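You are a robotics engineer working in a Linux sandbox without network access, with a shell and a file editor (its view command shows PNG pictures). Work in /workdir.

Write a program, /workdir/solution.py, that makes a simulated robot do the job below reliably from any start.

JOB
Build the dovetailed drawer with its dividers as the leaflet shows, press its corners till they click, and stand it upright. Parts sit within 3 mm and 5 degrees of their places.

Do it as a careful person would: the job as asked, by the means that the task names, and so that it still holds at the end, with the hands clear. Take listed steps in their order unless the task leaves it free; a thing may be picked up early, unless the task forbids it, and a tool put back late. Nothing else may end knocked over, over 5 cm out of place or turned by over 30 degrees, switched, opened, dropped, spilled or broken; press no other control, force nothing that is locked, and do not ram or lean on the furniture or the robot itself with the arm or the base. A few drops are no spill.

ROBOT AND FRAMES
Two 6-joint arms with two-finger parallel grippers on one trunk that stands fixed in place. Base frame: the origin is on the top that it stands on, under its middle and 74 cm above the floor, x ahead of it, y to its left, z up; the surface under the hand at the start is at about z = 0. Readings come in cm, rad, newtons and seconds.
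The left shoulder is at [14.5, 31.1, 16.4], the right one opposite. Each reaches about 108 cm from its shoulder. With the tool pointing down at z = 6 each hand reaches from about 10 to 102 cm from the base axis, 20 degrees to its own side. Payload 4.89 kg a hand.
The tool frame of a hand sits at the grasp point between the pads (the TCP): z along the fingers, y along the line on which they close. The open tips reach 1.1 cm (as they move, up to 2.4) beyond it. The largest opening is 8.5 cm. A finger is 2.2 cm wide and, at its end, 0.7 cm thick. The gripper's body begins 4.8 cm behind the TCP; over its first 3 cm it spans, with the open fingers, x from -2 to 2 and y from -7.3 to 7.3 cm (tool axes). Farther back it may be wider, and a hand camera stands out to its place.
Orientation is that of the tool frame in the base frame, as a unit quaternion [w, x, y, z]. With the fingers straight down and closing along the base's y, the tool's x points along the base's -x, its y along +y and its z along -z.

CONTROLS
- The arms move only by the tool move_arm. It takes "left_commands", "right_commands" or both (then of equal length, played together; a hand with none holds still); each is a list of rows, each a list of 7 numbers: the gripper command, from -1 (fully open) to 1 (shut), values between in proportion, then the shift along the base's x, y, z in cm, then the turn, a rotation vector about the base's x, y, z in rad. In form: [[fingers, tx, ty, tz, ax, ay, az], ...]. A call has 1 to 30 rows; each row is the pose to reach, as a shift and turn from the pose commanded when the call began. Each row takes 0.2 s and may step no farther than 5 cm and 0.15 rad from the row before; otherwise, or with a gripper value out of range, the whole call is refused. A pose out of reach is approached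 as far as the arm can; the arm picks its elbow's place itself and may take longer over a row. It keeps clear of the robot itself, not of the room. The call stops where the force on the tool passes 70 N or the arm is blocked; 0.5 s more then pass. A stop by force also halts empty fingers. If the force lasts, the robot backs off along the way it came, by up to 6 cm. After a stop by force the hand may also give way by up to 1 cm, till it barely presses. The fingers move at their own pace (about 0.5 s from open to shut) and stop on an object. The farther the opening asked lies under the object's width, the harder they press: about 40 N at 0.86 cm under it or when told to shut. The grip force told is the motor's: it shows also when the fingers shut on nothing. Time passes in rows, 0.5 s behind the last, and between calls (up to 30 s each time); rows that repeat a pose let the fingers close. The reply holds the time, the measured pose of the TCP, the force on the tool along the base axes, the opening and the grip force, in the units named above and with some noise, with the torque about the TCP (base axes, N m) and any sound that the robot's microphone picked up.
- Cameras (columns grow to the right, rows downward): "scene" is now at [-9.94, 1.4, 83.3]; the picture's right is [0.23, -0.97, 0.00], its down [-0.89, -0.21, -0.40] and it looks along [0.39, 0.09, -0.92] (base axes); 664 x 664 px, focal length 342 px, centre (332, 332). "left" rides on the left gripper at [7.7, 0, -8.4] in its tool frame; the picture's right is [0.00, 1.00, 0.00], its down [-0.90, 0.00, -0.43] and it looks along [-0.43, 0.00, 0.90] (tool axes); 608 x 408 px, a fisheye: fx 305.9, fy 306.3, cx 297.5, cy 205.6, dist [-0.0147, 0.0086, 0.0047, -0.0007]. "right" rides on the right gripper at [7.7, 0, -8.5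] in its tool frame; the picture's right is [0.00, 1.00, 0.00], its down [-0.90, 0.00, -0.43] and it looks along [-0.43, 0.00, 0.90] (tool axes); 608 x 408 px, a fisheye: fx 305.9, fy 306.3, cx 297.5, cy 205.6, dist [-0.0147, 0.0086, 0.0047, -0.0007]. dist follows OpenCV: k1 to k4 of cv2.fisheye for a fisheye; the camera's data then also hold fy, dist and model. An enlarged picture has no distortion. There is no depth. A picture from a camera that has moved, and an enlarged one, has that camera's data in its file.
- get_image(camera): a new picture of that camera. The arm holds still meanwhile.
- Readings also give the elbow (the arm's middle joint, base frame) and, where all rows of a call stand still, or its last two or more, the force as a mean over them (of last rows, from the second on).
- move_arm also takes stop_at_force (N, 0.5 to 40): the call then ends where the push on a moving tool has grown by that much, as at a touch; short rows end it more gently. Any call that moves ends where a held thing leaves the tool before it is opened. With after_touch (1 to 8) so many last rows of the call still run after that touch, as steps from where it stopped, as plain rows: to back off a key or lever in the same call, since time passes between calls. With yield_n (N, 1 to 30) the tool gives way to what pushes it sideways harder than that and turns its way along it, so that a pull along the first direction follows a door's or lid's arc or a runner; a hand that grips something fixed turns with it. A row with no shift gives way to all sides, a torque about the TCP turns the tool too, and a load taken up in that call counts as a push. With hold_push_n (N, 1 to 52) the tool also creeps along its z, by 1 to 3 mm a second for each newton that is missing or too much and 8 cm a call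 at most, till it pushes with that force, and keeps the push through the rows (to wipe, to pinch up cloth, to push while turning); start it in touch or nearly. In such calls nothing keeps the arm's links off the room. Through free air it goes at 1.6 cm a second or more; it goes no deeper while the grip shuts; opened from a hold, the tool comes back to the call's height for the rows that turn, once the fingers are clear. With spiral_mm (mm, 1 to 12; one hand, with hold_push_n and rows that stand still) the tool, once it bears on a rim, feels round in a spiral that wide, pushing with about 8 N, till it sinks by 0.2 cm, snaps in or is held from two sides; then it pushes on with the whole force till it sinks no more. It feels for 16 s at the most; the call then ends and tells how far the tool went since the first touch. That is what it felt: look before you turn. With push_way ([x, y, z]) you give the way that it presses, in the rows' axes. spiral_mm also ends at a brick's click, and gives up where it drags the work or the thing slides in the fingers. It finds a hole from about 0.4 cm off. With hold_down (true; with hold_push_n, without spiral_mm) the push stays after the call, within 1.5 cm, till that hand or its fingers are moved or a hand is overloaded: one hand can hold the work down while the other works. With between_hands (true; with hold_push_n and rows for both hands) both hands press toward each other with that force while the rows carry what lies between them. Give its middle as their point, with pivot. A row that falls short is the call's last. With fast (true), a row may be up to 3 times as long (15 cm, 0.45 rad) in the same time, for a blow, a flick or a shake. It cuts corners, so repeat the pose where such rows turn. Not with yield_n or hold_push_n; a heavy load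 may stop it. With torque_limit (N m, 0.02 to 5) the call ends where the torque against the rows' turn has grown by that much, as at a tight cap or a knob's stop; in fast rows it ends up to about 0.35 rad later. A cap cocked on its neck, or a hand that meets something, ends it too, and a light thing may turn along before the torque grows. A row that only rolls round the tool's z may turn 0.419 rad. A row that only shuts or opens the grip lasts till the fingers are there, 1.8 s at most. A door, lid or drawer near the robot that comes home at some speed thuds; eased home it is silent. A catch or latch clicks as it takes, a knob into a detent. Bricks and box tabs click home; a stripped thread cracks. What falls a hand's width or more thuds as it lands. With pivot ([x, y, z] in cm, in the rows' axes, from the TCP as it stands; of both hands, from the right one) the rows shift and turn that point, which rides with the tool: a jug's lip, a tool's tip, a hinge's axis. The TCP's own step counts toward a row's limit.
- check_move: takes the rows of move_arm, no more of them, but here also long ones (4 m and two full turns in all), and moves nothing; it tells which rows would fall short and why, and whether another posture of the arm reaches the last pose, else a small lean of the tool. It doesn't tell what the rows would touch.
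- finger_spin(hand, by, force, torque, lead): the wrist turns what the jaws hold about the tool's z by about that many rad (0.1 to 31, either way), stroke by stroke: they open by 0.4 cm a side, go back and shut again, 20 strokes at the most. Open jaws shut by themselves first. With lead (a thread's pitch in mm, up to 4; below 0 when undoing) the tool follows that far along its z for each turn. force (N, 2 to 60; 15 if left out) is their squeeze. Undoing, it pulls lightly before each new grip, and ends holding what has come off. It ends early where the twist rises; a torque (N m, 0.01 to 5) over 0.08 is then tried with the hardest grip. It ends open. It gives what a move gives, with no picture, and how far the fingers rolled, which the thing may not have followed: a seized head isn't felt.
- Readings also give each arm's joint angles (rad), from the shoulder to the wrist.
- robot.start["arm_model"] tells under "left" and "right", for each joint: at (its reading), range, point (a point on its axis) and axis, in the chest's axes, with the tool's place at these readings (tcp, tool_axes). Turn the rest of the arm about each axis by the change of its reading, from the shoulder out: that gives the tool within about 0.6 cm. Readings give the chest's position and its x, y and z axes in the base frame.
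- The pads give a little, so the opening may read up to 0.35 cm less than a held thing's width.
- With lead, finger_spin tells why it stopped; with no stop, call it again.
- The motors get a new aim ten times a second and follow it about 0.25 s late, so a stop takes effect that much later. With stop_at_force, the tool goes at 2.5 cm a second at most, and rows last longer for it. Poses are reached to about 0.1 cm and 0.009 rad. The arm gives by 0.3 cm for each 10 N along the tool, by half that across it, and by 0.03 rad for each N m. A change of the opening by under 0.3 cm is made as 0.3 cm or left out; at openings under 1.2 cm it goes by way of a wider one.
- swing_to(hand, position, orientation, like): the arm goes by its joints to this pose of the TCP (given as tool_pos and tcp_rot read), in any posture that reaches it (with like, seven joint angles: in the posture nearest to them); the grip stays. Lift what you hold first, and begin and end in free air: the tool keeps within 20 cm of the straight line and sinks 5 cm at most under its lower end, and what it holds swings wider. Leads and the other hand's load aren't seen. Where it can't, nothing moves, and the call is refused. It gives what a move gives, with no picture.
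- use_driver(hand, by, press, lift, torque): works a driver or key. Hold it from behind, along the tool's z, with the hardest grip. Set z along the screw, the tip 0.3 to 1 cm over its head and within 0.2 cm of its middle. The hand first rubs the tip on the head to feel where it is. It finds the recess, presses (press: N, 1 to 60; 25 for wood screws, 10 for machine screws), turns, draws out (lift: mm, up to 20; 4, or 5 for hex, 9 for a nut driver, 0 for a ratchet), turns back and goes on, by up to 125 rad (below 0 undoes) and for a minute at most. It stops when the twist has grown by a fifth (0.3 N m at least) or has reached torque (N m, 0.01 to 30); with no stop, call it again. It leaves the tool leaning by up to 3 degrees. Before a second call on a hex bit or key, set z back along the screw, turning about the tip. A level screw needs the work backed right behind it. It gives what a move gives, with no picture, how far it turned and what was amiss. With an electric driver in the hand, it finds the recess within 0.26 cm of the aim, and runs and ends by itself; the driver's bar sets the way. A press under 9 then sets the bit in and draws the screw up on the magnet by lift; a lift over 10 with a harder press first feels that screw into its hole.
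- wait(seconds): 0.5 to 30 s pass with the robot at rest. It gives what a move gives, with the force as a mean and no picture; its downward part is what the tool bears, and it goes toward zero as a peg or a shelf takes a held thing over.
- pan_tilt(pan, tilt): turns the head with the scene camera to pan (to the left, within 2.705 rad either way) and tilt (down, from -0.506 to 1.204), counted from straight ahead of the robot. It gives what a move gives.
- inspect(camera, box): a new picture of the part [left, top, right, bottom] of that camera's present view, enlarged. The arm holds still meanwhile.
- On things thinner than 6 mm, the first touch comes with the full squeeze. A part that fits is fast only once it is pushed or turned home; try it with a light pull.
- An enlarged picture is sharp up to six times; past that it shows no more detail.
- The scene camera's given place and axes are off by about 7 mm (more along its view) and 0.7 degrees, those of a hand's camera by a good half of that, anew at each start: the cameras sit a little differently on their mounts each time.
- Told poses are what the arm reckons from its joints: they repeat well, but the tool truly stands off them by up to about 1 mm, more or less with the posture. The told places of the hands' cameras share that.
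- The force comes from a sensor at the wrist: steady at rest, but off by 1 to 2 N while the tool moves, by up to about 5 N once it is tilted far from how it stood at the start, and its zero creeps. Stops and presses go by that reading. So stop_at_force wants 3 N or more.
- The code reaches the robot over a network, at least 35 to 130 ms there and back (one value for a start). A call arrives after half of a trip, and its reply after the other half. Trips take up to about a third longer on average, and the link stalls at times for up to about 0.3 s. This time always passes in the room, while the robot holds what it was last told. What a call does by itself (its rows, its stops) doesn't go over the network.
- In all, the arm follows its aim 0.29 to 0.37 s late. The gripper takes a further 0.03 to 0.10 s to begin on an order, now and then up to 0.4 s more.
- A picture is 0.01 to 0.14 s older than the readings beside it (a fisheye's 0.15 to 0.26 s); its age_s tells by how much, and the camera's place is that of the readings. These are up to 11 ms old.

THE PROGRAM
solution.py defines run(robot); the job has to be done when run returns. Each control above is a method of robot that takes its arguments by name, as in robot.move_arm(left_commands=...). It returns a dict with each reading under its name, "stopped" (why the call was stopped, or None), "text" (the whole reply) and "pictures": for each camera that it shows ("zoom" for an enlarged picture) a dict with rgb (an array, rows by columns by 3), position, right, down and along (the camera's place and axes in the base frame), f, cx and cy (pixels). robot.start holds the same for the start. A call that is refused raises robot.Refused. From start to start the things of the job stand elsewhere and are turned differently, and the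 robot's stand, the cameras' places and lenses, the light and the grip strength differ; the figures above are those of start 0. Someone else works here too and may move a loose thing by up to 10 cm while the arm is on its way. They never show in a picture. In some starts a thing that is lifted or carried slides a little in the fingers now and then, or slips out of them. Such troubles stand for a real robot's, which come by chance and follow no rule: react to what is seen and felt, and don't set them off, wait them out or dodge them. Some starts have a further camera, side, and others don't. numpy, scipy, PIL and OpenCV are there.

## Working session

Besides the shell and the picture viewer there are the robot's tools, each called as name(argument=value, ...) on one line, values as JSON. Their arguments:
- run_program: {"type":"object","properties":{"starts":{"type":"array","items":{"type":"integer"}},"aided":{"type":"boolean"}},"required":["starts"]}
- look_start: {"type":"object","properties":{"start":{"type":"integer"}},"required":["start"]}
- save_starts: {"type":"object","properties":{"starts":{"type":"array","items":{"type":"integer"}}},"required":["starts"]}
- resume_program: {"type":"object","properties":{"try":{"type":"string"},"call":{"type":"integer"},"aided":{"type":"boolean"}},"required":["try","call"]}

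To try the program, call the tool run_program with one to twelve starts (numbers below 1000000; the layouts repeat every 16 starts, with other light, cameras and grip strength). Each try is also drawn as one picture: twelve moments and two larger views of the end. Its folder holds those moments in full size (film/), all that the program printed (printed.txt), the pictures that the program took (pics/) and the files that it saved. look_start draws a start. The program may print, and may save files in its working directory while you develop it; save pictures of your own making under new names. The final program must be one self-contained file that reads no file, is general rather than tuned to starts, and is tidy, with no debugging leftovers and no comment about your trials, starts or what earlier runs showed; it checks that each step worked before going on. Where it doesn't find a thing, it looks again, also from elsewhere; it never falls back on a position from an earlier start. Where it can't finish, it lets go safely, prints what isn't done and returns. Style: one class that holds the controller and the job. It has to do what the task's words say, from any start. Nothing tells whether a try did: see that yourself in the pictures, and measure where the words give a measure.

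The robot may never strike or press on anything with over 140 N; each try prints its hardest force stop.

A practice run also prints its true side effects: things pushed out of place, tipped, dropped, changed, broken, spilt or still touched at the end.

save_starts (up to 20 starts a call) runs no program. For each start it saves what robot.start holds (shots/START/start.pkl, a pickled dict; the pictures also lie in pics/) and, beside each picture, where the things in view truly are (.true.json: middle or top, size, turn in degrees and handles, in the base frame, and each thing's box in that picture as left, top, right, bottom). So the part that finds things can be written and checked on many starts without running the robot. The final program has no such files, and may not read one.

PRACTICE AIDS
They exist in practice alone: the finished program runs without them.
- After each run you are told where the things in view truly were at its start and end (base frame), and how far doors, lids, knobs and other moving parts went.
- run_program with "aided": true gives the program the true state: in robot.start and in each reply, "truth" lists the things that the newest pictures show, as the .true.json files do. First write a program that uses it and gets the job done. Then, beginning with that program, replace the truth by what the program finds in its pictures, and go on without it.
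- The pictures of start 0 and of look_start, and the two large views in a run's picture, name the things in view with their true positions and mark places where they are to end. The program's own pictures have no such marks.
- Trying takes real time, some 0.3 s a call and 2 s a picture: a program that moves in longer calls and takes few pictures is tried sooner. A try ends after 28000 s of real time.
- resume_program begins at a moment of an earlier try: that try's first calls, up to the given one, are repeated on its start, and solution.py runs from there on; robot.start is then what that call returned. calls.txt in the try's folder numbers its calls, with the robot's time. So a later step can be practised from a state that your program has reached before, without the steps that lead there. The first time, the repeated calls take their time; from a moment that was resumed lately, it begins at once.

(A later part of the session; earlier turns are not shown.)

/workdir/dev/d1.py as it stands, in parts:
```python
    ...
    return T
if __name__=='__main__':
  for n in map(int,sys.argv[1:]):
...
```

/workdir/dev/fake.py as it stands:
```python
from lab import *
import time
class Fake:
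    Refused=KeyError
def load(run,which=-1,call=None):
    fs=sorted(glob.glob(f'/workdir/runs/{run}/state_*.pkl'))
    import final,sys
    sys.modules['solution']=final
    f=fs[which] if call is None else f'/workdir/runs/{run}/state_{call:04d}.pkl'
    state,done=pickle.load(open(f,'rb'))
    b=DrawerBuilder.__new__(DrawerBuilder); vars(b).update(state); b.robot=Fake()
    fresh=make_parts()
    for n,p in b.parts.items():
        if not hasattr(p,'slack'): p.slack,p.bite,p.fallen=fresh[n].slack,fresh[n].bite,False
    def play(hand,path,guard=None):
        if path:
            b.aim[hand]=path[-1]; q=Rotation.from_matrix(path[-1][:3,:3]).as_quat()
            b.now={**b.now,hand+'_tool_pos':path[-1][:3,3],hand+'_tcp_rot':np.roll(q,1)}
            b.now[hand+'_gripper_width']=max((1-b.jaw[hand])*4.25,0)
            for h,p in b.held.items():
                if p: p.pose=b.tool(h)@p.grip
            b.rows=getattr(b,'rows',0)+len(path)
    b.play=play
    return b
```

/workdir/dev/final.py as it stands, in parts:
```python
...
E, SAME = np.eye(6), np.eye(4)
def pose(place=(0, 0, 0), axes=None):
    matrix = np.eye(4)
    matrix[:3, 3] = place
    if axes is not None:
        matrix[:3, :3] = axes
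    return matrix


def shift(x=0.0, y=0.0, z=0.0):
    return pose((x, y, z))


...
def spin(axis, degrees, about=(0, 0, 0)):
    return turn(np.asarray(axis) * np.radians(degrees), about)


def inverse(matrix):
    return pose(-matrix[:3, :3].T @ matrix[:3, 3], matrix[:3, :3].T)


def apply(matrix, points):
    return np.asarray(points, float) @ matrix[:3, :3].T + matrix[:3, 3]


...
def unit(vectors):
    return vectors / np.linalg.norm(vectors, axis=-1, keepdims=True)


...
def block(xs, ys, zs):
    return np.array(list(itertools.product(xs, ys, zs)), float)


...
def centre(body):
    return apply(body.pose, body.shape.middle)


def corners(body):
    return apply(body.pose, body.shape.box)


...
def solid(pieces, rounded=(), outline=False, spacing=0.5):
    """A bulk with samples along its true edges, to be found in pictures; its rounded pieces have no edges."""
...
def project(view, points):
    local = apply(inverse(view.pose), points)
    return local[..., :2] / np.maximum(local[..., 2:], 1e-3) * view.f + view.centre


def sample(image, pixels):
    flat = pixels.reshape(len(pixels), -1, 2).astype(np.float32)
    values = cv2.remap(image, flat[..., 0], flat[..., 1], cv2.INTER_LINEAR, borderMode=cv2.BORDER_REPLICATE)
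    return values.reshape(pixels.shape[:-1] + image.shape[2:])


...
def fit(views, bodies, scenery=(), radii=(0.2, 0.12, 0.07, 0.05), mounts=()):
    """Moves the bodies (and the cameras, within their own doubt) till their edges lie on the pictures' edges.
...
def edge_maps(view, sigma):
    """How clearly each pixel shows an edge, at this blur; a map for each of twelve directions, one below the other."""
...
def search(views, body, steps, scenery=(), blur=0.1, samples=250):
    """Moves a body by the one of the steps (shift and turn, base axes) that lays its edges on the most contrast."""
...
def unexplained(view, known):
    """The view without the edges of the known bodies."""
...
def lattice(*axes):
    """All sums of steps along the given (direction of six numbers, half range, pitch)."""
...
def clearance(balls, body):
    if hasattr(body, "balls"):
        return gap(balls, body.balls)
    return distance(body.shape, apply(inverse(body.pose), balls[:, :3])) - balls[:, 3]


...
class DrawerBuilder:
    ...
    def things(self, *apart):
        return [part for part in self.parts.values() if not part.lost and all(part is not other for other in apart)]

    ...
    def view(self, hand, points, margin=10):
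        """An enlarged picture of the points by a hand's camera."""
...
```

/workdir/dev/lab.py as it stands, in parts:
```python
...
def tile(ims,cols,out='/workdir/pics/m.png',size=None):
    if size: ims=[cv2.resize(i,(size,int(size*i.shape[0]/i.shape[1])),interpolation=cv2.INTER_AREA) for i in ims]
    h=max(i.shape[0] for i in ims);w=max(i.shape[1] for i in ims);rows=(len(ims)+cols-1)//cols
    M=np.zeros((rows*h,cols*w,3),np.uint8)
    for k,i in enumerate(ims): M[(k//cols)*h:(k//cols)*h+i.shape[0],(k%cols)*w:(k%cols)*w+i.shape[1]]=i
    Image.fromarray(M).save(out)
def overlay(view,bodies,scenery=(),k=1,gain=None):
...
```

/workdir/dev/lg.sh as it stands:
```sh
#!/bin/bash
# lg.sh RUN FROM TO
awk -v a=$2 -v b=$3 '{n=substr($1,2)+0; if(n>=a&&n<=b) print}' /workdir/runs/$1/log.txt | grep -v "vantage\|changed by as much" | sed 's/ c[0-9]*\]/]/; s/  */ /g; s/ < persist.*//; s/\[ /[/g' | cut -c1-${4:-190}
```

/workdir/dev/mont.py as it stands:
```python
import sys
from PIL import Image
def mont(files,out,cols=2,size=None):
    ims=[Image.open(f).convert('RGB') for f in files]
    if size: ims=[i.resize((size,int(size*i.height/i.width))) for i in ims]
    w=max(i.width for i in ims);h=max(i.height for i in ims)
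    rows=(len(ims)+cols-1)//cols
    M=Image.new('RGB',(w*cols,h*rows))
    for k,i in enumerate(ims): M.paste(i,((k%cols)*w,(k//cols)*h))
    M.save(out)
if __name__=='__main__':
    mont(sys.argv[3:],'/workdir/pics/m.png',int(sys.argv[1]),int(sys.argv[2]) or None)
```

View /workdir/pics/m.png

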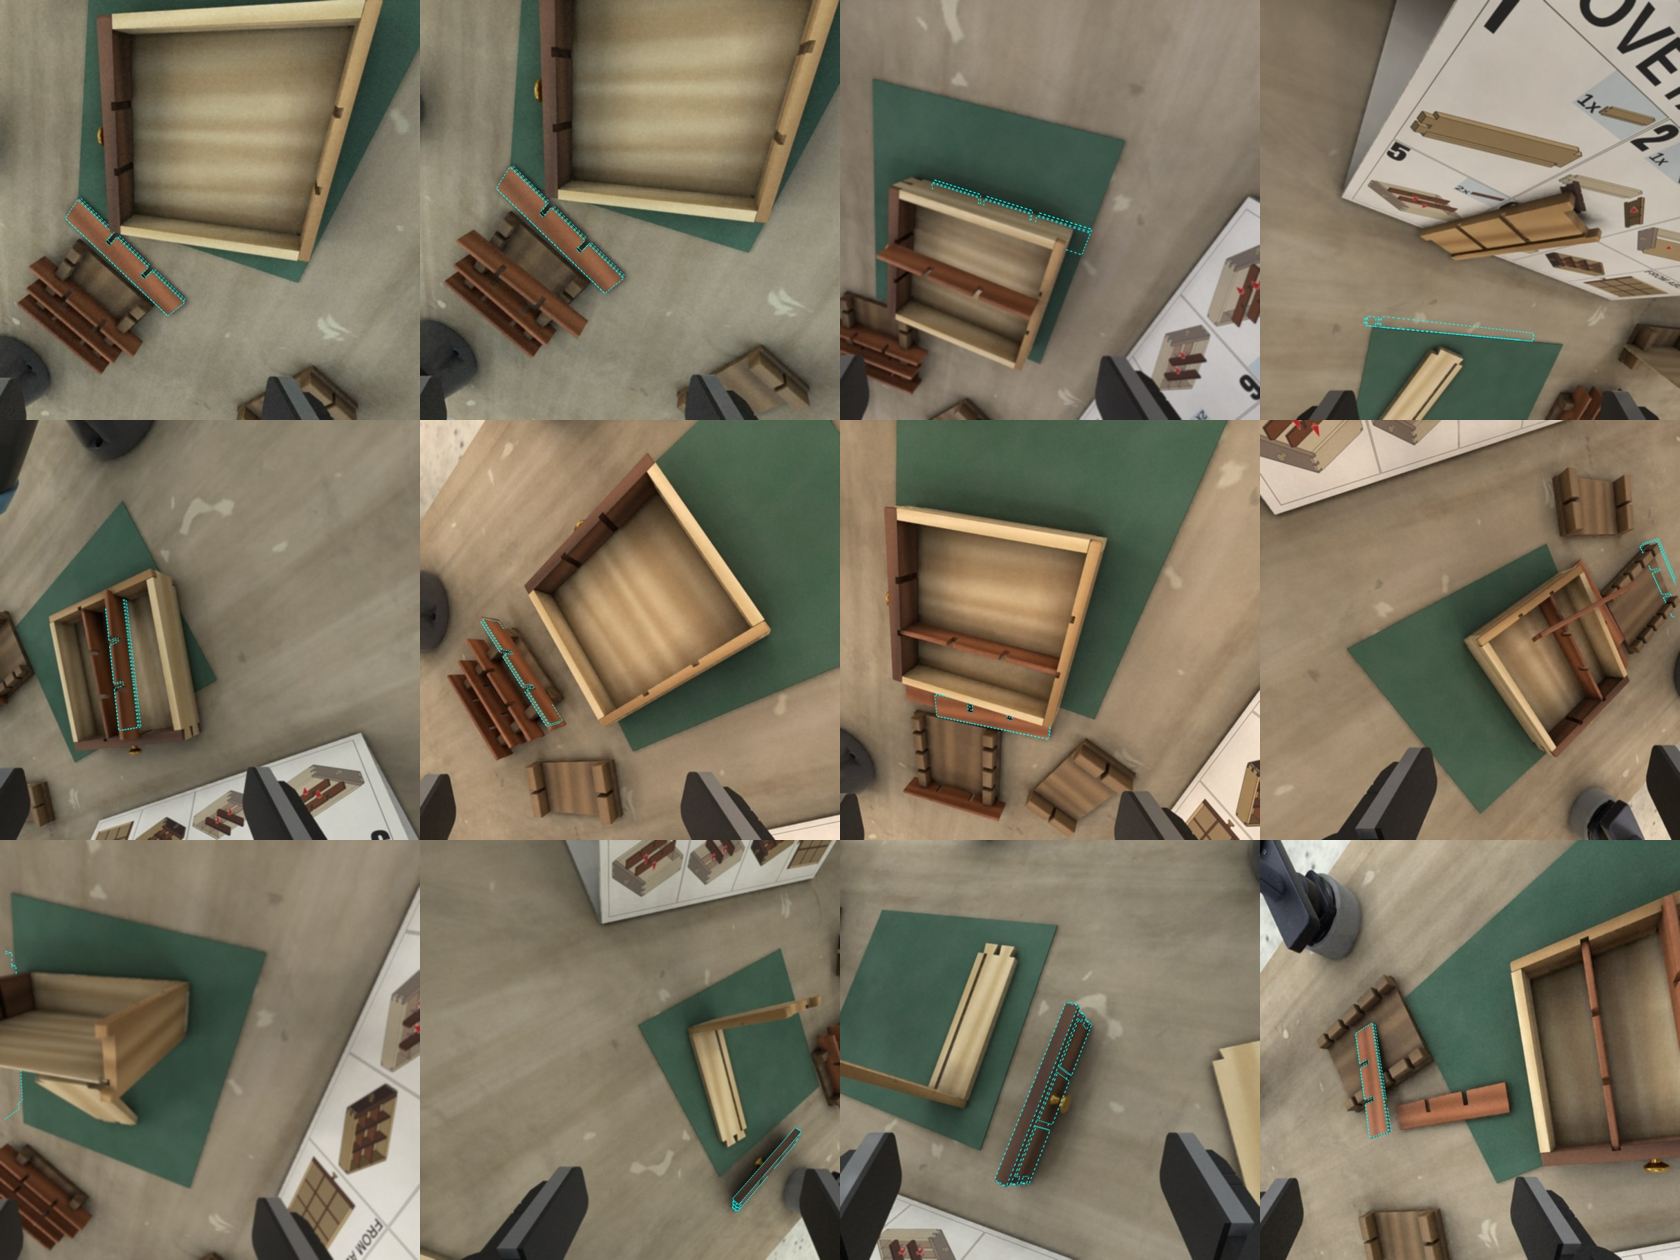

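```bash
cd /workdir && dev/lg.sh 042_start47 125 195 200; grep "^\[36[0-5]" runs/042_start46/log.txt | cut -c1-200; ls runs/042_start46/pics | tail -3; python3 -c "import cv2;print(cv2.__version__, hasattr(cv2,'createLineSegmentDetector'))"
```

```text
[125 t328] spot right bottom [48.33 -26.67 9.85] x-109.0 y-19.0 up[-0. 0. 1.] share 0.54 seen 120
[127 t331] spot right bottom [48.16 -26.66 9.85] x-108.9 y-18.9 up[-0. -0.01 1. ] share 0.71 seen 134
[130 t338] clasp right bottom hold w0.4 o0 lean 0 at [48.19 -26.69 18.15] along [-0.01 0.01 -1. ] opening 0.40 force [-0.21 -0.63 2.15]
[131 t341] fetched bottom by right width 0.40 along [-0.01 0.01 -1. ] place [30.19 7.35 17.95] along [-0. -0. -1.]
[136 t354] gauge bottom share 0.78 seen 218 slid 0.09 cm 0.2 deg
[136 t354] look bottom close False share 0.78/0.72 misfit [-0.01 0.1 23.1 -0.01 -0.01 22.93]
[145 t369] look bottom close True share 0.92/0.76 misfit [-0.03 0.12 17.76 -0.03 0.15 17.89]
[158 t404] TROUBLE the bottom does not go in < sink < fit_in
[158 t404] sunk [0.11 0.04 16.43 0.11 -0.01 16.46] force [1.6 0.1 3.4]
[161 t416] fetched bottom by right width 0.40 along [-0.01 0. -1. ] place [29.97 7.21 17.95] along [0.01 -0. -1. ]
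[166 t432] TROUBLE the drawer is not where it was < look < fit_in
[166 t432] look bottom close False share 0.92/0.22 misfit [-0.11 0.02 22.76 -0.11 0.06 22.83]
[171 t445] locate drawer views 1 [30.01 5.66 9.67] x3.6 y93.6 up[0. -0. 1.] merit 0.86 ok True
[172 t456] fetched bottom by right width 0.40 along [0. 0.01 -1. ] place [30.17 4.03 17.92] along [0.01 -0. -1. ]
[177 t473] gauge bottom share 0.79 seen 250 slid 0.08 cm 1.0 deg
[177 t473] look bottom close False share 0.79/0.72 misfit [-0.24 -0.06 22.75 -0.23 -0.28 23. ]
[186 t488] look bottom close True share 0.89/0.78 misfit [-0.17 -0.16 17.82 -0.17 -0.05 17.95]
[194 t521] sunk [0.02 0.04 -0.03 0.02 0.07 -0.06] force [1.2 -0.5 2. ]
[361 t980 c201] TROUBLE the left arm did not get through (out of reach) < play < vantage < fit_in < persist < persist < build
[361 t980 c201] vantage left None [32.74 39.96 30.88] along [ 0.29 -0.11 -0.95]
[363 t984 c201] fetched first short divider by right width 0.61 along [ 0.    0.01 -1.  ] place [42.16 24.88  6.2 ] along [ 0.01  0.   -1.  ]
[365 t992 c204] TROUBLE the left arm did not get through (out of reach) < play < vantage < fit_in < persist < persist < build
[365 t992 c204] vantage left None [32.64 39.89 30.75] along [ 0.29 -0.11 -0.95]
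614_zoom.png
636_zoom.json
636_zoom.png
4.12.0 True
```

```bash
cd /workdir && grep -a "^\[1[45][0-9] " runs/042_start47/log.txt | cut -c1-150 | tail -12; sed -n '144,160p' runs/042_start47/calls.txt | tr '\n' ';'; python3 dev/mont.py 4 420 runs/042_start47/d0145_look_bottom_[0-3].jpg runs/042_start47/d0166_look_bottom_[01].jpg runs/042_start47/d0186_look_bottom_[23].jpg
```

```text
[145 t369 c52] look bottom close True share 0.92/0.76 misfit [-0.03  0.12 17.76 -0.03  0.15 17.89]
[151 t384 c52]    reply None | row 10 (right hand): the force on the tool changed by as much as
[153 t390 c52]    reply None | row 3 (right hand): the force on the tool changed by as much as 
[155 t394 c52]    reply None | row 4 (right hand): the force on the tool changed by as much as 
[157 t399 c52]    reply None | row 6 (right hand): the force on the tool changed by as much as 
[158 t404 c52] TROUBLE the bottom does not go in < sink < fit_in < persist < persist < build < run
[158 t404 c52] sunk [ 0.11  0.04 16.43  0.11 -0.01 16.46] force [1.6 0.1 3.4]
144 369.4 s inspect;145 369.5 s inspect;146 373.5 s move_arm;147 376.0 s move_arm;148 378.6 s move_arm;149 381.2 s move_arm;150 383.7 s move_arm;151 386.3 s move_arm;152 389.7 s move_arm;153 390.9 s move_arm;154 394.3 s move_arm;155 395.8 s move_arm;156 399.1 s move_arm;157 401.0 s move_arm;158 404.4 s move_arm;159 407.9 s move_arm;160 411.1 s move_arm;
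```

View /workdir/pics/m.png

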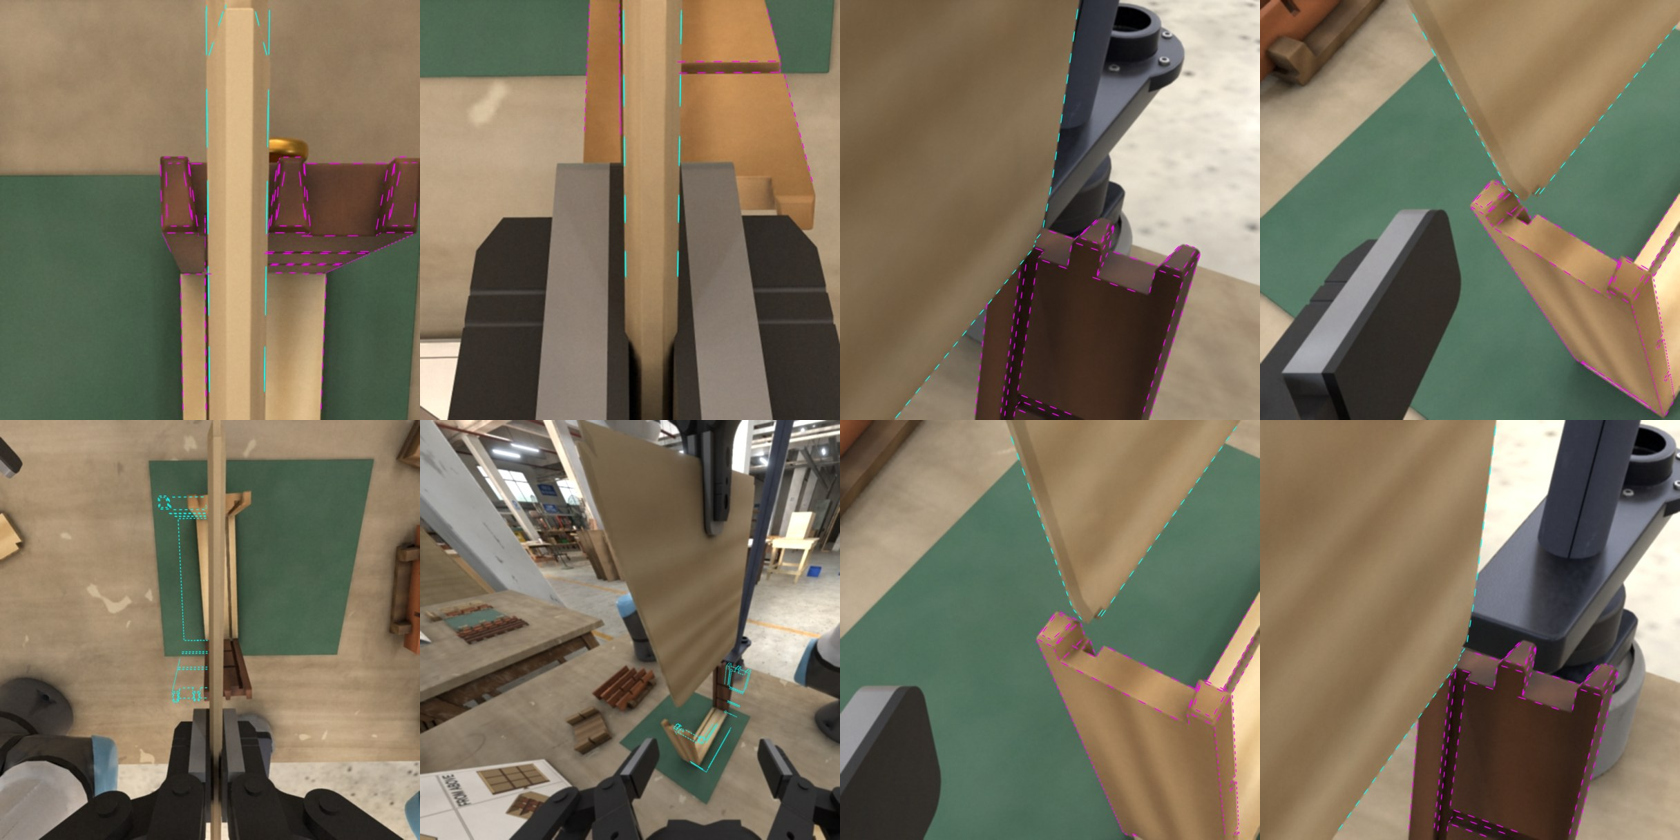

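```bash
cd /workdir/dev && cat > outs.py <<'E'
from fake import *
import final
sys.modules['solution']=final
def outs(pattern='042_*'):
    for f in sorted(glob.glob(f'/workdir/runs/{pattern}/out_*.pkl')):
        yield f
def load_out(f):
    state,name,views,true=pickle.load(open(f,'rb'))
    b=DrawerBuilder.__new__(DrawerBuilder); vars(b).update(state); b.robot=Fake()
    for v in views: v.image=np.float32(v.image); v.mask=np.float32(v.mask)
    return b,b.parts[name],views,true
if __name__=='__main__':
    for f in outs():
        b,p,views,true=load_out(f)
        print(f[-21:-4].replace('/out_',' '),p.name[-18:],views[0].image.shape[:2],[(t[1],t[2],t[3]) for t in true][:4] if 0 else '', [tuple(v.pose[:3,3].round().astype(int).tolist()) for v in views], [(*t[1],t[3]) for t in true])
E
python3 outs.py | sed 's/, /,/g; s/divider//' | cut -c1-170
```

```text
_start34 0268 first long  (608,608)  [(40,13,39),(11,-8,43),(40,-29,40)] [(25.4,-10.0,0.4,89),(21.6,-18.1,2.9,0)]
_start34 0274 first long  (608,608)  [(37,11,39),(9,-10,43),(37,-32,39)] [(25.4,-10.0,0.4,89),(21.6,-18.1,2.9,0)]
_start34 0280 first long  (608,608)  [(38,11,39),(9,-10,43),(37,-32,39)] [(25.4,-10.0,0.4,89),(21.6,-18.1,2.9,0)]
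_start34 0300 econd long  (608,608)  [(38,9,39),(10,-12,44),(38,-34,40)] [(25.4,-10.0,0.4,89),(23.1,-16.3,4.7,0)]
_start34 0306 econd long  (608,608)  [(37,11,39),(9,-10,43),(37,-32,39)] [(25.4,-10.0,0.4,89),(23.1,-16.3,4.7,0)]
_start34 0312 econd long  (608,608)  [(38,11,39),(9,-10,43),(37,-32,39)] [(25.4,-10.0,0.4,89),(23.1,-16.3,4.7,0)]
_start34 0332 irst short  (608,608)  [(38,7,39),(10,-15,43),(38,-36,40)] [(23.0,-20.6,3.1,90),(18.2,-24.8,2.9,0)]
_start34 0402 cond short  (608,608)  [(49,28,40),(21,7,44),(50,-14,39)] [(30.7,6.5,3.5,0),(36.6,7.2,5.6,15)]
_start34 0408 cond short  (608,608)  [(39,21,39),(10,0,44),(39,-22,39)] [(30.7,6.5,3.5,0),(36.6,7.2,5.6,15)]
_start34 0418 cond short  (608,608)  [(37,12,39),(9,-10,43),(37,-31,39)] [(30.7,6.5,3.5,0),(36.6,7.2,5.6,15)]
_start39 0250 first long  (608,608)  [(47,20,40),(18,-1,44),(47,-23,40)] [(34.2,-1.3,7.7,0),(18.9,-22.2,2.9,0)]
_start39 0256 first long  (608,608)  [(39,21,40),(10,0,44),(39,-22,40)] [(34.2,-1.3,7.7,0),(18.9,-22.2,2.9,0)]
_start39 0263 first long  (608,608)  [(56,14,44),(32,0,44),(60,-21,40)] [(34.2,-1.3,7.7,0),(18.9,-22.2,2.9,0)]
_start39 0283 econd long  (608,608)  [(42,5,40),(14,-16,44),(43,-38,40)] [(34.2,-1.3,7.7,0),(31.7,-16.3,4.5,94)]
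_start39 0379 irst short  (608,608)  [(40,3,40),(12,-18,44),(40,-40,40)] [(32.3,-19.0,1.7,137),(19.5,-29.8,2.9,0)]
_start39 0529 cond short  (608,608)  [(47,5,40),(19,-16,44),(47,-38,40)] [(33.7,-17.5,4.1,92),(35.9,-27.3,0.3,90)]
_start40 0079 back (608,608)  [(63,14,39),(35,-7,43),(63,-29,39)] [(57.8,-2.7,8.5,33)]
_start40 0087 back (608,608)  [(61,22,40),(32,0,44),(56,-14,44)] [(57.8,-2.7,8.5,33)]
_start40 0096 back (608,608)  [(60,-3,39),(32,-24,43),(60,-45,39)] [(57.8,-2.7,8.5,33)]
_start44 0118 front (608,608)  [(43,33,39),(15,12,43),(43,-9,39)] [(30.5,11.3,1.5,90)]
_start44 0134 front (608,608)  [(44,33,39),(16,12,43),(44,-9,39)] [(43.7,29.0,1.5,90)]
_start45 0085 back (608,608)  [(54,30,39),(26,9,43),(54,-12,39)] [(33.9,9.3,1.7,90)]
_start45 0136 front (608,608)  [(41,37,39),(13,16,43),(41,-6,39)] [(38.5,23.1,2.8,90)]
_start46 0246 first long  (608,608)  [(48,39,39),(20,18,43),(48,-4,39)] [(32.9,12.9,2.1,0),(20.6,-1.7,2.9,0)]
_start46 0300 econd long  (608,608)  [(52,49,39),(24,28,43),(53,6,39)] [(37.8,21.7,3.5,0),(39.4,27.3,6.2,8)]
_start46 0306 econd long  (608,608)  [(61,45,39),(33,24,44),(61,3,39)] [(37.8,21.7,3.5,0),(39.4,27.3,6.2,8)]
_start46 0312 econd long  (608,608)  [(39,45,39),(11,24,44),(39,3,39)] [(37.8,21.7,3.5,0),(39.4,27.3,6.2,8)]
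_start46 0333 irst short  (608,608)  [(45,26,39),(17,5,43),(44,-16,39)] [(32.4,3.8,0.5,89),(20.5,-9.3,2.9,0)]
_start46 0409 cond short  (608,608)  [(41,21,40),(13,-1,44),(41,-22,40)] [(34.6,3.1,0.5,90),(25.6,-4.4,3.1,88)]
_start47 0299 first long  (608,608)  [(43,1,38),(15,-19,43),(43,-40,38)] [(29.8,-23.1,4.7,0),(29.5,-28.8,2.9,0)]
_start47 0305 first long  (608,608)  [(38,-3,38),(11,-24,43),(38,-45,38)] [(29.8,-23.1,4.7,0),(29.5,-28.8,2.9,0)]
_start47 0311 first long  (608,608)  [(60,-3,38),(33,-24,43),(60,-45,38)] [(29.8,-23.1,4.7,0),(29.5,-28.8,2.9,0)]
_start47 0331 econd long  (608,608)  [(44,8,38),(16,-13,43),(44,-34,38)] [(29.8,-23.1,4.7,0),(32.9,-11.1,4.6,106)]
_start47 0398 irst short  (608,608)  [(43,6,39),(15,-14,42),(43,-35,38)] [(33.5,-19.8,0.9,90),(30.8,-36.4,2.9,0)]
_start47 0404 irst short  (608,608)  [(45,1,39),(18,-20,43),(45,-41,38)] [(33.5,-19.8,0.9,90),(30.8,-36.4,2.9,0)]
_start47 0410 irst short  (608,608)  [(46,1,38),(18,-20,43),(46,-41,38)] [(33.5,-19.8,0.9,90),(30.8,-36.4,2.9,0)]
_start47 0430 cond short  (608,608)  [(46,15,38),(19,-6,43),(46,-27,38)] [(33.5,-19.8,0.9,90),(36.5,-11.7,7.3,17)]
_start47 0437 cond short  (608,608)  [(38,21,38),(10,0,42),(38,-21,38)] [(33.5,-19.8,0.9,90),(36.5,-11.7,7.3,17)]
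_start47 0443 cond short  (608,608)  [(56,14,42),(33,0,42),(60,-21,38)] [(33.5,-19.8,0.9,90),(36.5,-11.7,7.3,17)]
_start50 0085 back (608,608)  [(52,39,40),(23,18,44),(52,-4,40)] [(47.0,28.2,0.7,91)]
_start50 0133 front (608,608)  [(39,43,40),(11,21,44),(39,0,40)] [(37.6,26.6,1.7,90)]
_start50 0226 right side (608,608)  [(43,37,40),(15,16,44),(43,-6,40)] [(35.5,-5.1,0.7,0)]
_start50 0242 right side (608,608)  [(50,29,40),(20,7,44),(49,-14,40)] [(34.8,8.9,9.0,52)]
_start50 0248 right side (608,608)  [(39,21,40),(10,0,44),(38,-22,40)] [(34.8,8.9,9.0,52)]
_start55 0081 back (608,608)  [(53,27,38),(26,6,42),(53,-15,38)] [(53.7,14.2,0.6,91)]
_start55 0129 front (608,608)  [(49,30,38),(21,10,42),(49,-11,38)] [(13.6,7.0,1.6,90)]
```

```bash
cd /workdir/dev && cat > lines.py <<'E'
from outs import *

def strokes(view, count=30):
    """The longest straight edges in the unmasked part of a view, each as the rays to its two ends."""
    red, green, blue = np.moveaxis(view.image * (110 / view.image.mean()), 2, 0)
    detector = cv2.createLineSegmentDetector(scale=0.6)
    found = [detector.detect(np.uint8(layer.clip(0, 255)))[0] for layer in (1.2 * green, 2 * (red - blue) + 60)]
    ends = np.vstack([lines for lines in found if lines is not None] + [np.zeros((1, 1, 4))]).reshape(-1, 2, 2)
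    free = sample(view.mask, np.linspace(ends[:, 0], ends[:, 1], 20, axis=1)).mean(1)
    ends = ends[np.argsort(-free ** 2 * np.linalg.norm(ends[:, 1] - ends[:, 0], axis=1))[:count]]
    return np.dstack([ends - view.centre, np.full(ends.shape[:2], view.f)]) @ view.pose[:3, :3].T


def rods(views):
    """Lines in space, each by its two ends, that show as a straight edge in two of the views."""
    rays, found = [strokes(view) for view in views], []
    for i, j in itertools.permutations(range(len(views)), 2):
        eye, other = views[i].pose[:3, 3], views[j].pose[:3, 3]
        normals = unit(np.cross(rays[j][:, 0], rays[j][:, 1]))
        depths = (normals @ (other - eye)) / (rays[i] @ normals.T + 1e-9)
        found.append((eye + depths[..., None] * rays[i][:, :, None]).transpose(0, 2, 1, 3).reshape(-1, 2, 3))
    found = np.vstack(found)
    length = np.linalg.norm(found[:, 1] - found[:, 0], axis=1)
    return found[(length > 4) & (length < 23) & (found[..., 2] > -0.4).all(1) & (found[..., 2] < 23).all(1)]


def rod_support(view, rods):
    pixels = project(view, np.linspace(rods[:, 0], rods[:, 1], 30, axis=1))
    size = np.array(view.mask.shape[::-1])
    rows = np.round(np.angle((pixels[:, -1] - pixels[:, 0]) @ [1j, -1]) * 12 / np.pi) % 12 * size[1]
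    return sample(edge_maps(view, 1.4), pixels.clip(0, size - 1) + rows[:, None, None] * [0, 1]).mean(1) - 128


def likely_rods(views, known, count=24):
    found = rods(views)
    ends = np.c_[found.reshape(-1, 3), np.zeros(2 * len(found))]
    found = found[np.min([clearance(ends, body).reshape(-1, 2).max(1) for body in known], 0) > 0.4]
    support = np.sqrt(np.maximum([rod_support(view, found) for view in views], 0)).sum(0) ** 2
    chosen = []
    for rod in found[np.argsort(-support * np.linalg.norm(found[:, 1] - found[:, 0], axis=1) ** 0.5)[:400]]:
        if len(chosen) < count and all(np.linalg.norm(np.cross(rod - a, unit(b - a)), axis=1).max() > 0.8 for a, b in chosen):
            chosen.append(rod)
    return chosen


def plank(shape):
    low, high = shape.points.min(0), shape.points.max(0)
    order = np.argsort(low - high)
    axes = np.eye(3)[:, order]
    axes[:, 2] = np.cross(axes[:, 0], axes[:, 1])
    return pose((low + high) / 2, axes), (high - low)[order] / 2


def along_rod(views, box, half, rod):
    """The best pose of a box with one of its long edges on the rod."""
    way, middle = unit(rod[1] - rod[0]), rod.mean(0)
    across = unit(np.cross(way, [0.01, 0.02, 1]))
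    base = pose(middle, np.c_[way, across, np.cross(way, across)])
    play = max(half[0] - np.linalg.norm(rod[1] - middle), 0) + 0.8
    for roll, side in itertools.product(range(0, 360, 30), (-1, 1)):
        guess = Record(shape=box, pose=base @ spin(X, roll) @ shift(0, half[1], side * half[2]))
        if corners(guess)[:, 2].min() > -2:
            rolling = np.r_[np.cross(way, centre(guess) - middle), way]
            guess.support = search(views, guess, lattice((np.r_[way, 0, 0, 0], play, 0.4), (rolling, 0.24, 0.08)), blur=0.25)
            yield guess


def pick_out(b, part, views, log=None):
    known = b.things(part)
    fresh = [unexplained(view, known) for view in views]
    frame, half = plank(part.shape)
    box = solid([block(*zip(-half, half))])
    rs = likely_rods(fresh, known)
    guesses = [max(along_rod(fresh, box, half, rod), key=lambda g: g.support, default=None) for rod in rs]
    guesses = sorted([g for g in guesses if g], key=lambda g: -g.support)[:8]
    res = []
    for guess in guesses:
        for scale in (1, 0.5):
            steps = b.dice.normal(size=(1500, 2, 3)) * [[0.4, 0.2, 0.2], [0.1, 0.02, 0.02]] @ guess.pose[:3, :3].T
            guess.support = search(fresh, guess, scale * steps.reshape(-1, 6), known, 0.25 * scale)
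    for guess in sorted(guesses, key=lambda g: -g.support)[:4]:
        for twin in (SAME, spin(X, 180), spin(Y, 180), spin(Z, 180)):
            probe = Record(shape=part.shape, pose=guess.pose @ twin @ inverse(frame), doubt=[0.5] * 3 + [0.1] * 3)
            fit(views, [probe], known, (0.3, 0.2, 0.15))
            points = np.c_[apply(probe.pose, part.shape.points), np.zeros(len(part.shape.points))]
            probe.sunk = min([points[:, 2].min()] + [np.percentile(clearance(points, body), 10) for body in known])
            probe.support = search(fresh, probe, np.zeros((1, 6)), known, 0.1)
            res.append(probe)
    return rs, res

if __name__=='__main__':
    ims=[]
    for f in outs():
        if len(sys.argv)>1 and not any(a in f for a in sys.argv[1:]): continue
        b,p,views,true=load_out(f)
        t=time.time(); rs,res=pick_out(b,p,views); t=time.time()-t
        ok=[r for r in res if r.sunk>-0.4]
        best=max(ok or res,key=lambda r:r.support)
        err=min(np.linalg.norm(centre(best)-x[1]) for x in true)
        other=[r for r in res if np.linalg.norm(centre(r)-centre(best))<1 and r is not best]
        print(f[-15:-4].replace('/out_',' '),p.name[-13:].replace(' divider',''),f'err {err:.1f} share {best.share:.2f} seen {best.seen} sup {best.support:.0f} sunk {best.sunk:.1f} twins',[int(r.support) for r in other[:3]],f'{t:.0f}s',flush=True)
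        im=overlay(views[0],[best],b.things(p))
        for r in rs: cv2.line(im,*[tuple(q.astype(int).tolist()) for q in project(views[0],r)],(255,0,255),1)
        ims.append(im)
    tile(ims[:12],4,size=420)
E
python3 lines.py 2>&1 | tail -50
```

```text
34 0268  long err 0.1 share 0.71 seen 679 sup 2488 sunk 0.0 twins [1965, 2486, 1965] 6s
34 0274  long err 0.1 share 0.70 seen 676 sup 2437 sunk 0.0 twins [1898, 2437, 1897] 6s
34 0280  long err 0.1 share 0.71 seen 677 sup 2503 sunk -0.0 twins [2499, 1968, 2499] 6s
34 0300  long err 0.1 share 0.68 seen 674 sup 2494 sunk -0.1 twins [2493, 1962, 2493] 6s
34 0306  long err 0.1 share 0.72 seen 678 sup 2434 sunk 0.0 twins [2430, 1916, 2430] 6s
34 0312  long err 0.1 share 0.69 seen 677 sup 2489 sunk -0.0 twins [2488, 1958, 2488] 5s
34 0332 short err 0.1 share 0.81 seen 581 sup 2138 sunk 0.2 twins [1639, 2137, 1639] 5s
34 0402 short err 0.1 share 0.64 seen 617 sup 1681 sunk 0.5 twins [1276, 1680, 1279] 5s
34 0408 short err 17.4 share 0.49 seen 597 sup 1427 sunk 0.1 twins [1414, 1426, 1414] 5s
34 0418 short err 17.5 share 0.44 seen 607 sup 1477 sunk 0.2 twins [1448, 1448, 1471] 5s
39 0250  long err 5.2 share 0.38 seen 560 sup 1249 sunk -0.2 twins [1222, 1233, 1222] 6s
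39 0256  long err 0.7 share 0.53 seen 694 sup 1335 sunk 1.3 twins [1335, 1214, 1213] 5s
39 0263  long err 0.0 share 0.70 seen 533 sup 1559 sunk 1.3 twins [1331, 1558, 1332] 5s
39 0283  long err 0.0 share 0.68 seen 663 sup 1908 sunk -0.0 twins [1623, 1907, 1623] 5s
39 0379 short err 0.1 share 0.63 seen 589 sup 1848 sunk 0.0 twins [1251, 1718, 1251] 5s
39 0529 short err 0.0 share 0.60 seen 562 sup 2046 sunk -0.1 twins [1548, 2041, 1548] 5s
40 0079 back err 0.1 share 0.85 seen 797 sup 3183 sunk 0.1 twins [1859, 1832, 1840] 5s
40 0087 back err 0.4 share 0.66 seen 767 sup 2531 sunk -0.4 twins [1485, 1368, 1481] 5s
40 0096 back err 15.6 share 0.42 seen 733 sup 1766 sunk 2.8 twins [1645, 1172, 1160] 5s
44 0118 front err 0.8 share 0.83 seen 595 sup 2543 sunk -0.1 twins [2542, 2006, 1907] 5s
44 0134 front err 0.8 share 0.73 seen 540 sup 1996 sunk -0.1 twins [1323, 1985, 1402] 5s
45 0085 back err 0.1 share 0.83 seen 495 sup 1755 sunk 0.0 twins [1397, 1552, 1165] 5s
45 0136 front err 0.8 share 0.73 seen 746 sup 2457 sunk 0.0 twins [2018, 2208, 2453] 5s
46 0246  long err 0.2 share 0.71 seen 623 sup 2311 sunk 0.1 twins [2308, 1944, 2308] 7s
46 0300  long err 0.1 share 0.72 seen 644 sup 1406 sunk 0.8 twins [1041, 1041, 1405] 6s
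46 0306  long err 24.0 share 0.54 seen 555 sup 1227 sunk 1.3 twins [1225, 1200, 1201] 5s
46 0312  long err 0.4 share 0.57 seen 632 sup 1323 sunk 0.8 twins [1070, 1322, 1070] 6s
46 0333 short err 0.2 share 0.75 seen 605 sup 2299 sunk -0.0 twins [1804, 1804, 2290] 6s
46 0409 short err 0.1 share 0.80 seen 603 sup 2079 sunk 0.3 twins [1669, 2077, 1669] 6s
47 0299  long err 0.2 share 0.71 seen 694 sup 2052 sunk 0.4 twins [1699, 2050, 1699] 7s
47 0305  long err 0.1 share 0.73 seen 696 sup 2191 sunk 0.4 twins [2190, 1725, 2190] 6s
47 0311  long err 30.3 share 0.43 seen 636 sup 1738 sunk 1.2 twins [1559, 1729, 1559] 6s
47 0331  long err 0.1 share 0.72 seen 710 sup 2095 sunk 0.4 twins [1721, 1721, 2094] 6s
47 0398 short err 19.8 share 0.31 seen 513 sup 1437 sunk 0.1 twins [1289, 961, 1288] 6s
47 0404 short err 0.2 share 0.83 seen 523 sup 1837 sunk 0.1 twins [1836, 1330, 1329] 5s
47 0410 short err 0.1 share 0.84 seen 526 sup 1922 sunk 0.1 twins [1384, 1384, 1922] 6s
47 0430 short err 16.2 share 0.29 seen 523 sup 1005 sunk -0.2 twins [959, 959, 1004] 5s
47 0437 short err 27.5 share 0.36 seen 510 sup 1022 sunk 0.5 twins [1002, 1001, 1020] 5s
47 0443 short err 23.4 share 0.48 seen 572 sup 1523 sunk 0.3 twins [1518, 1287, 1299] 5s
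50 0085 back err 0.2 share 0.80 seen 951 sup 3458 sunk -0.0 twins [1887, 1937, 1901] 5s
50 0133 front err 0.8 share 0.74 seen 640 sup 2031 sunk 0.1 twins [1514, 1431, 2016] 6s
50 0226 right side err 0.2 share 0.77 seen 398 sup 2060 sunk 0.3 twins [2057, 1902, 1637] 5s
50 0242 right side err 0.1 share 0.88 seen 439 sup 2159 sunk 0.3 twins [1711, 1620, 1850] 5s
50 0248 right side err 0.1 share 0.88 seen 373 sup 1982 sunk 0.3 twins [1535, 1374, 1702] 4s
55 0081 back err 0.2 share 0.75 seen 921 sup 3634 sunk -0.0 twins [1865, 1899, 1889] 3s
55 0129 front err 1.0 share 0.74 seen 588 sup 2173 sunk 0.2 twins [1810, 1947, 1742] 4s
```

```bash
cd /workdir/dev && sed -i 's/^        im=overlay(views\[0\],\[best\],b.things(p))/        for v in views:\n          im=overlay(v,[best],b.things(p))/; s/^        for r in rs: cv2.line(im,\*\[tuple(q.astype(int).tolist()) for q in project(views\[0\],r)\]/          for r in rs: cv2.line(im,*[tuple(q.astype(int).tolist()) for q in project(v,r)]/; s/^        ims.append(im)/          ims.append(im)/; s/tile(ims\[:12\],4,size=420)/tile(ims[:9],3,size=500)/' lines.py && python3 lines.py 39/out_0250 47/out_0398 47/out_0430
```

```text
39 0250  long err 5.2 share 0.38 seen 560 sup 1249 sunk -0.2 twins [1222, 1233, 1222] 5s
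47 0398 short err 19.8 share 0.31 seen 513 sup 1437 sunk 0.1 twins [1289, 961, 1288] 6s
47 0430 short err 16.2 share 0.29 seen 523 sup 1005 sunk -0.2 twins [959, 959, 1004] 6s
```

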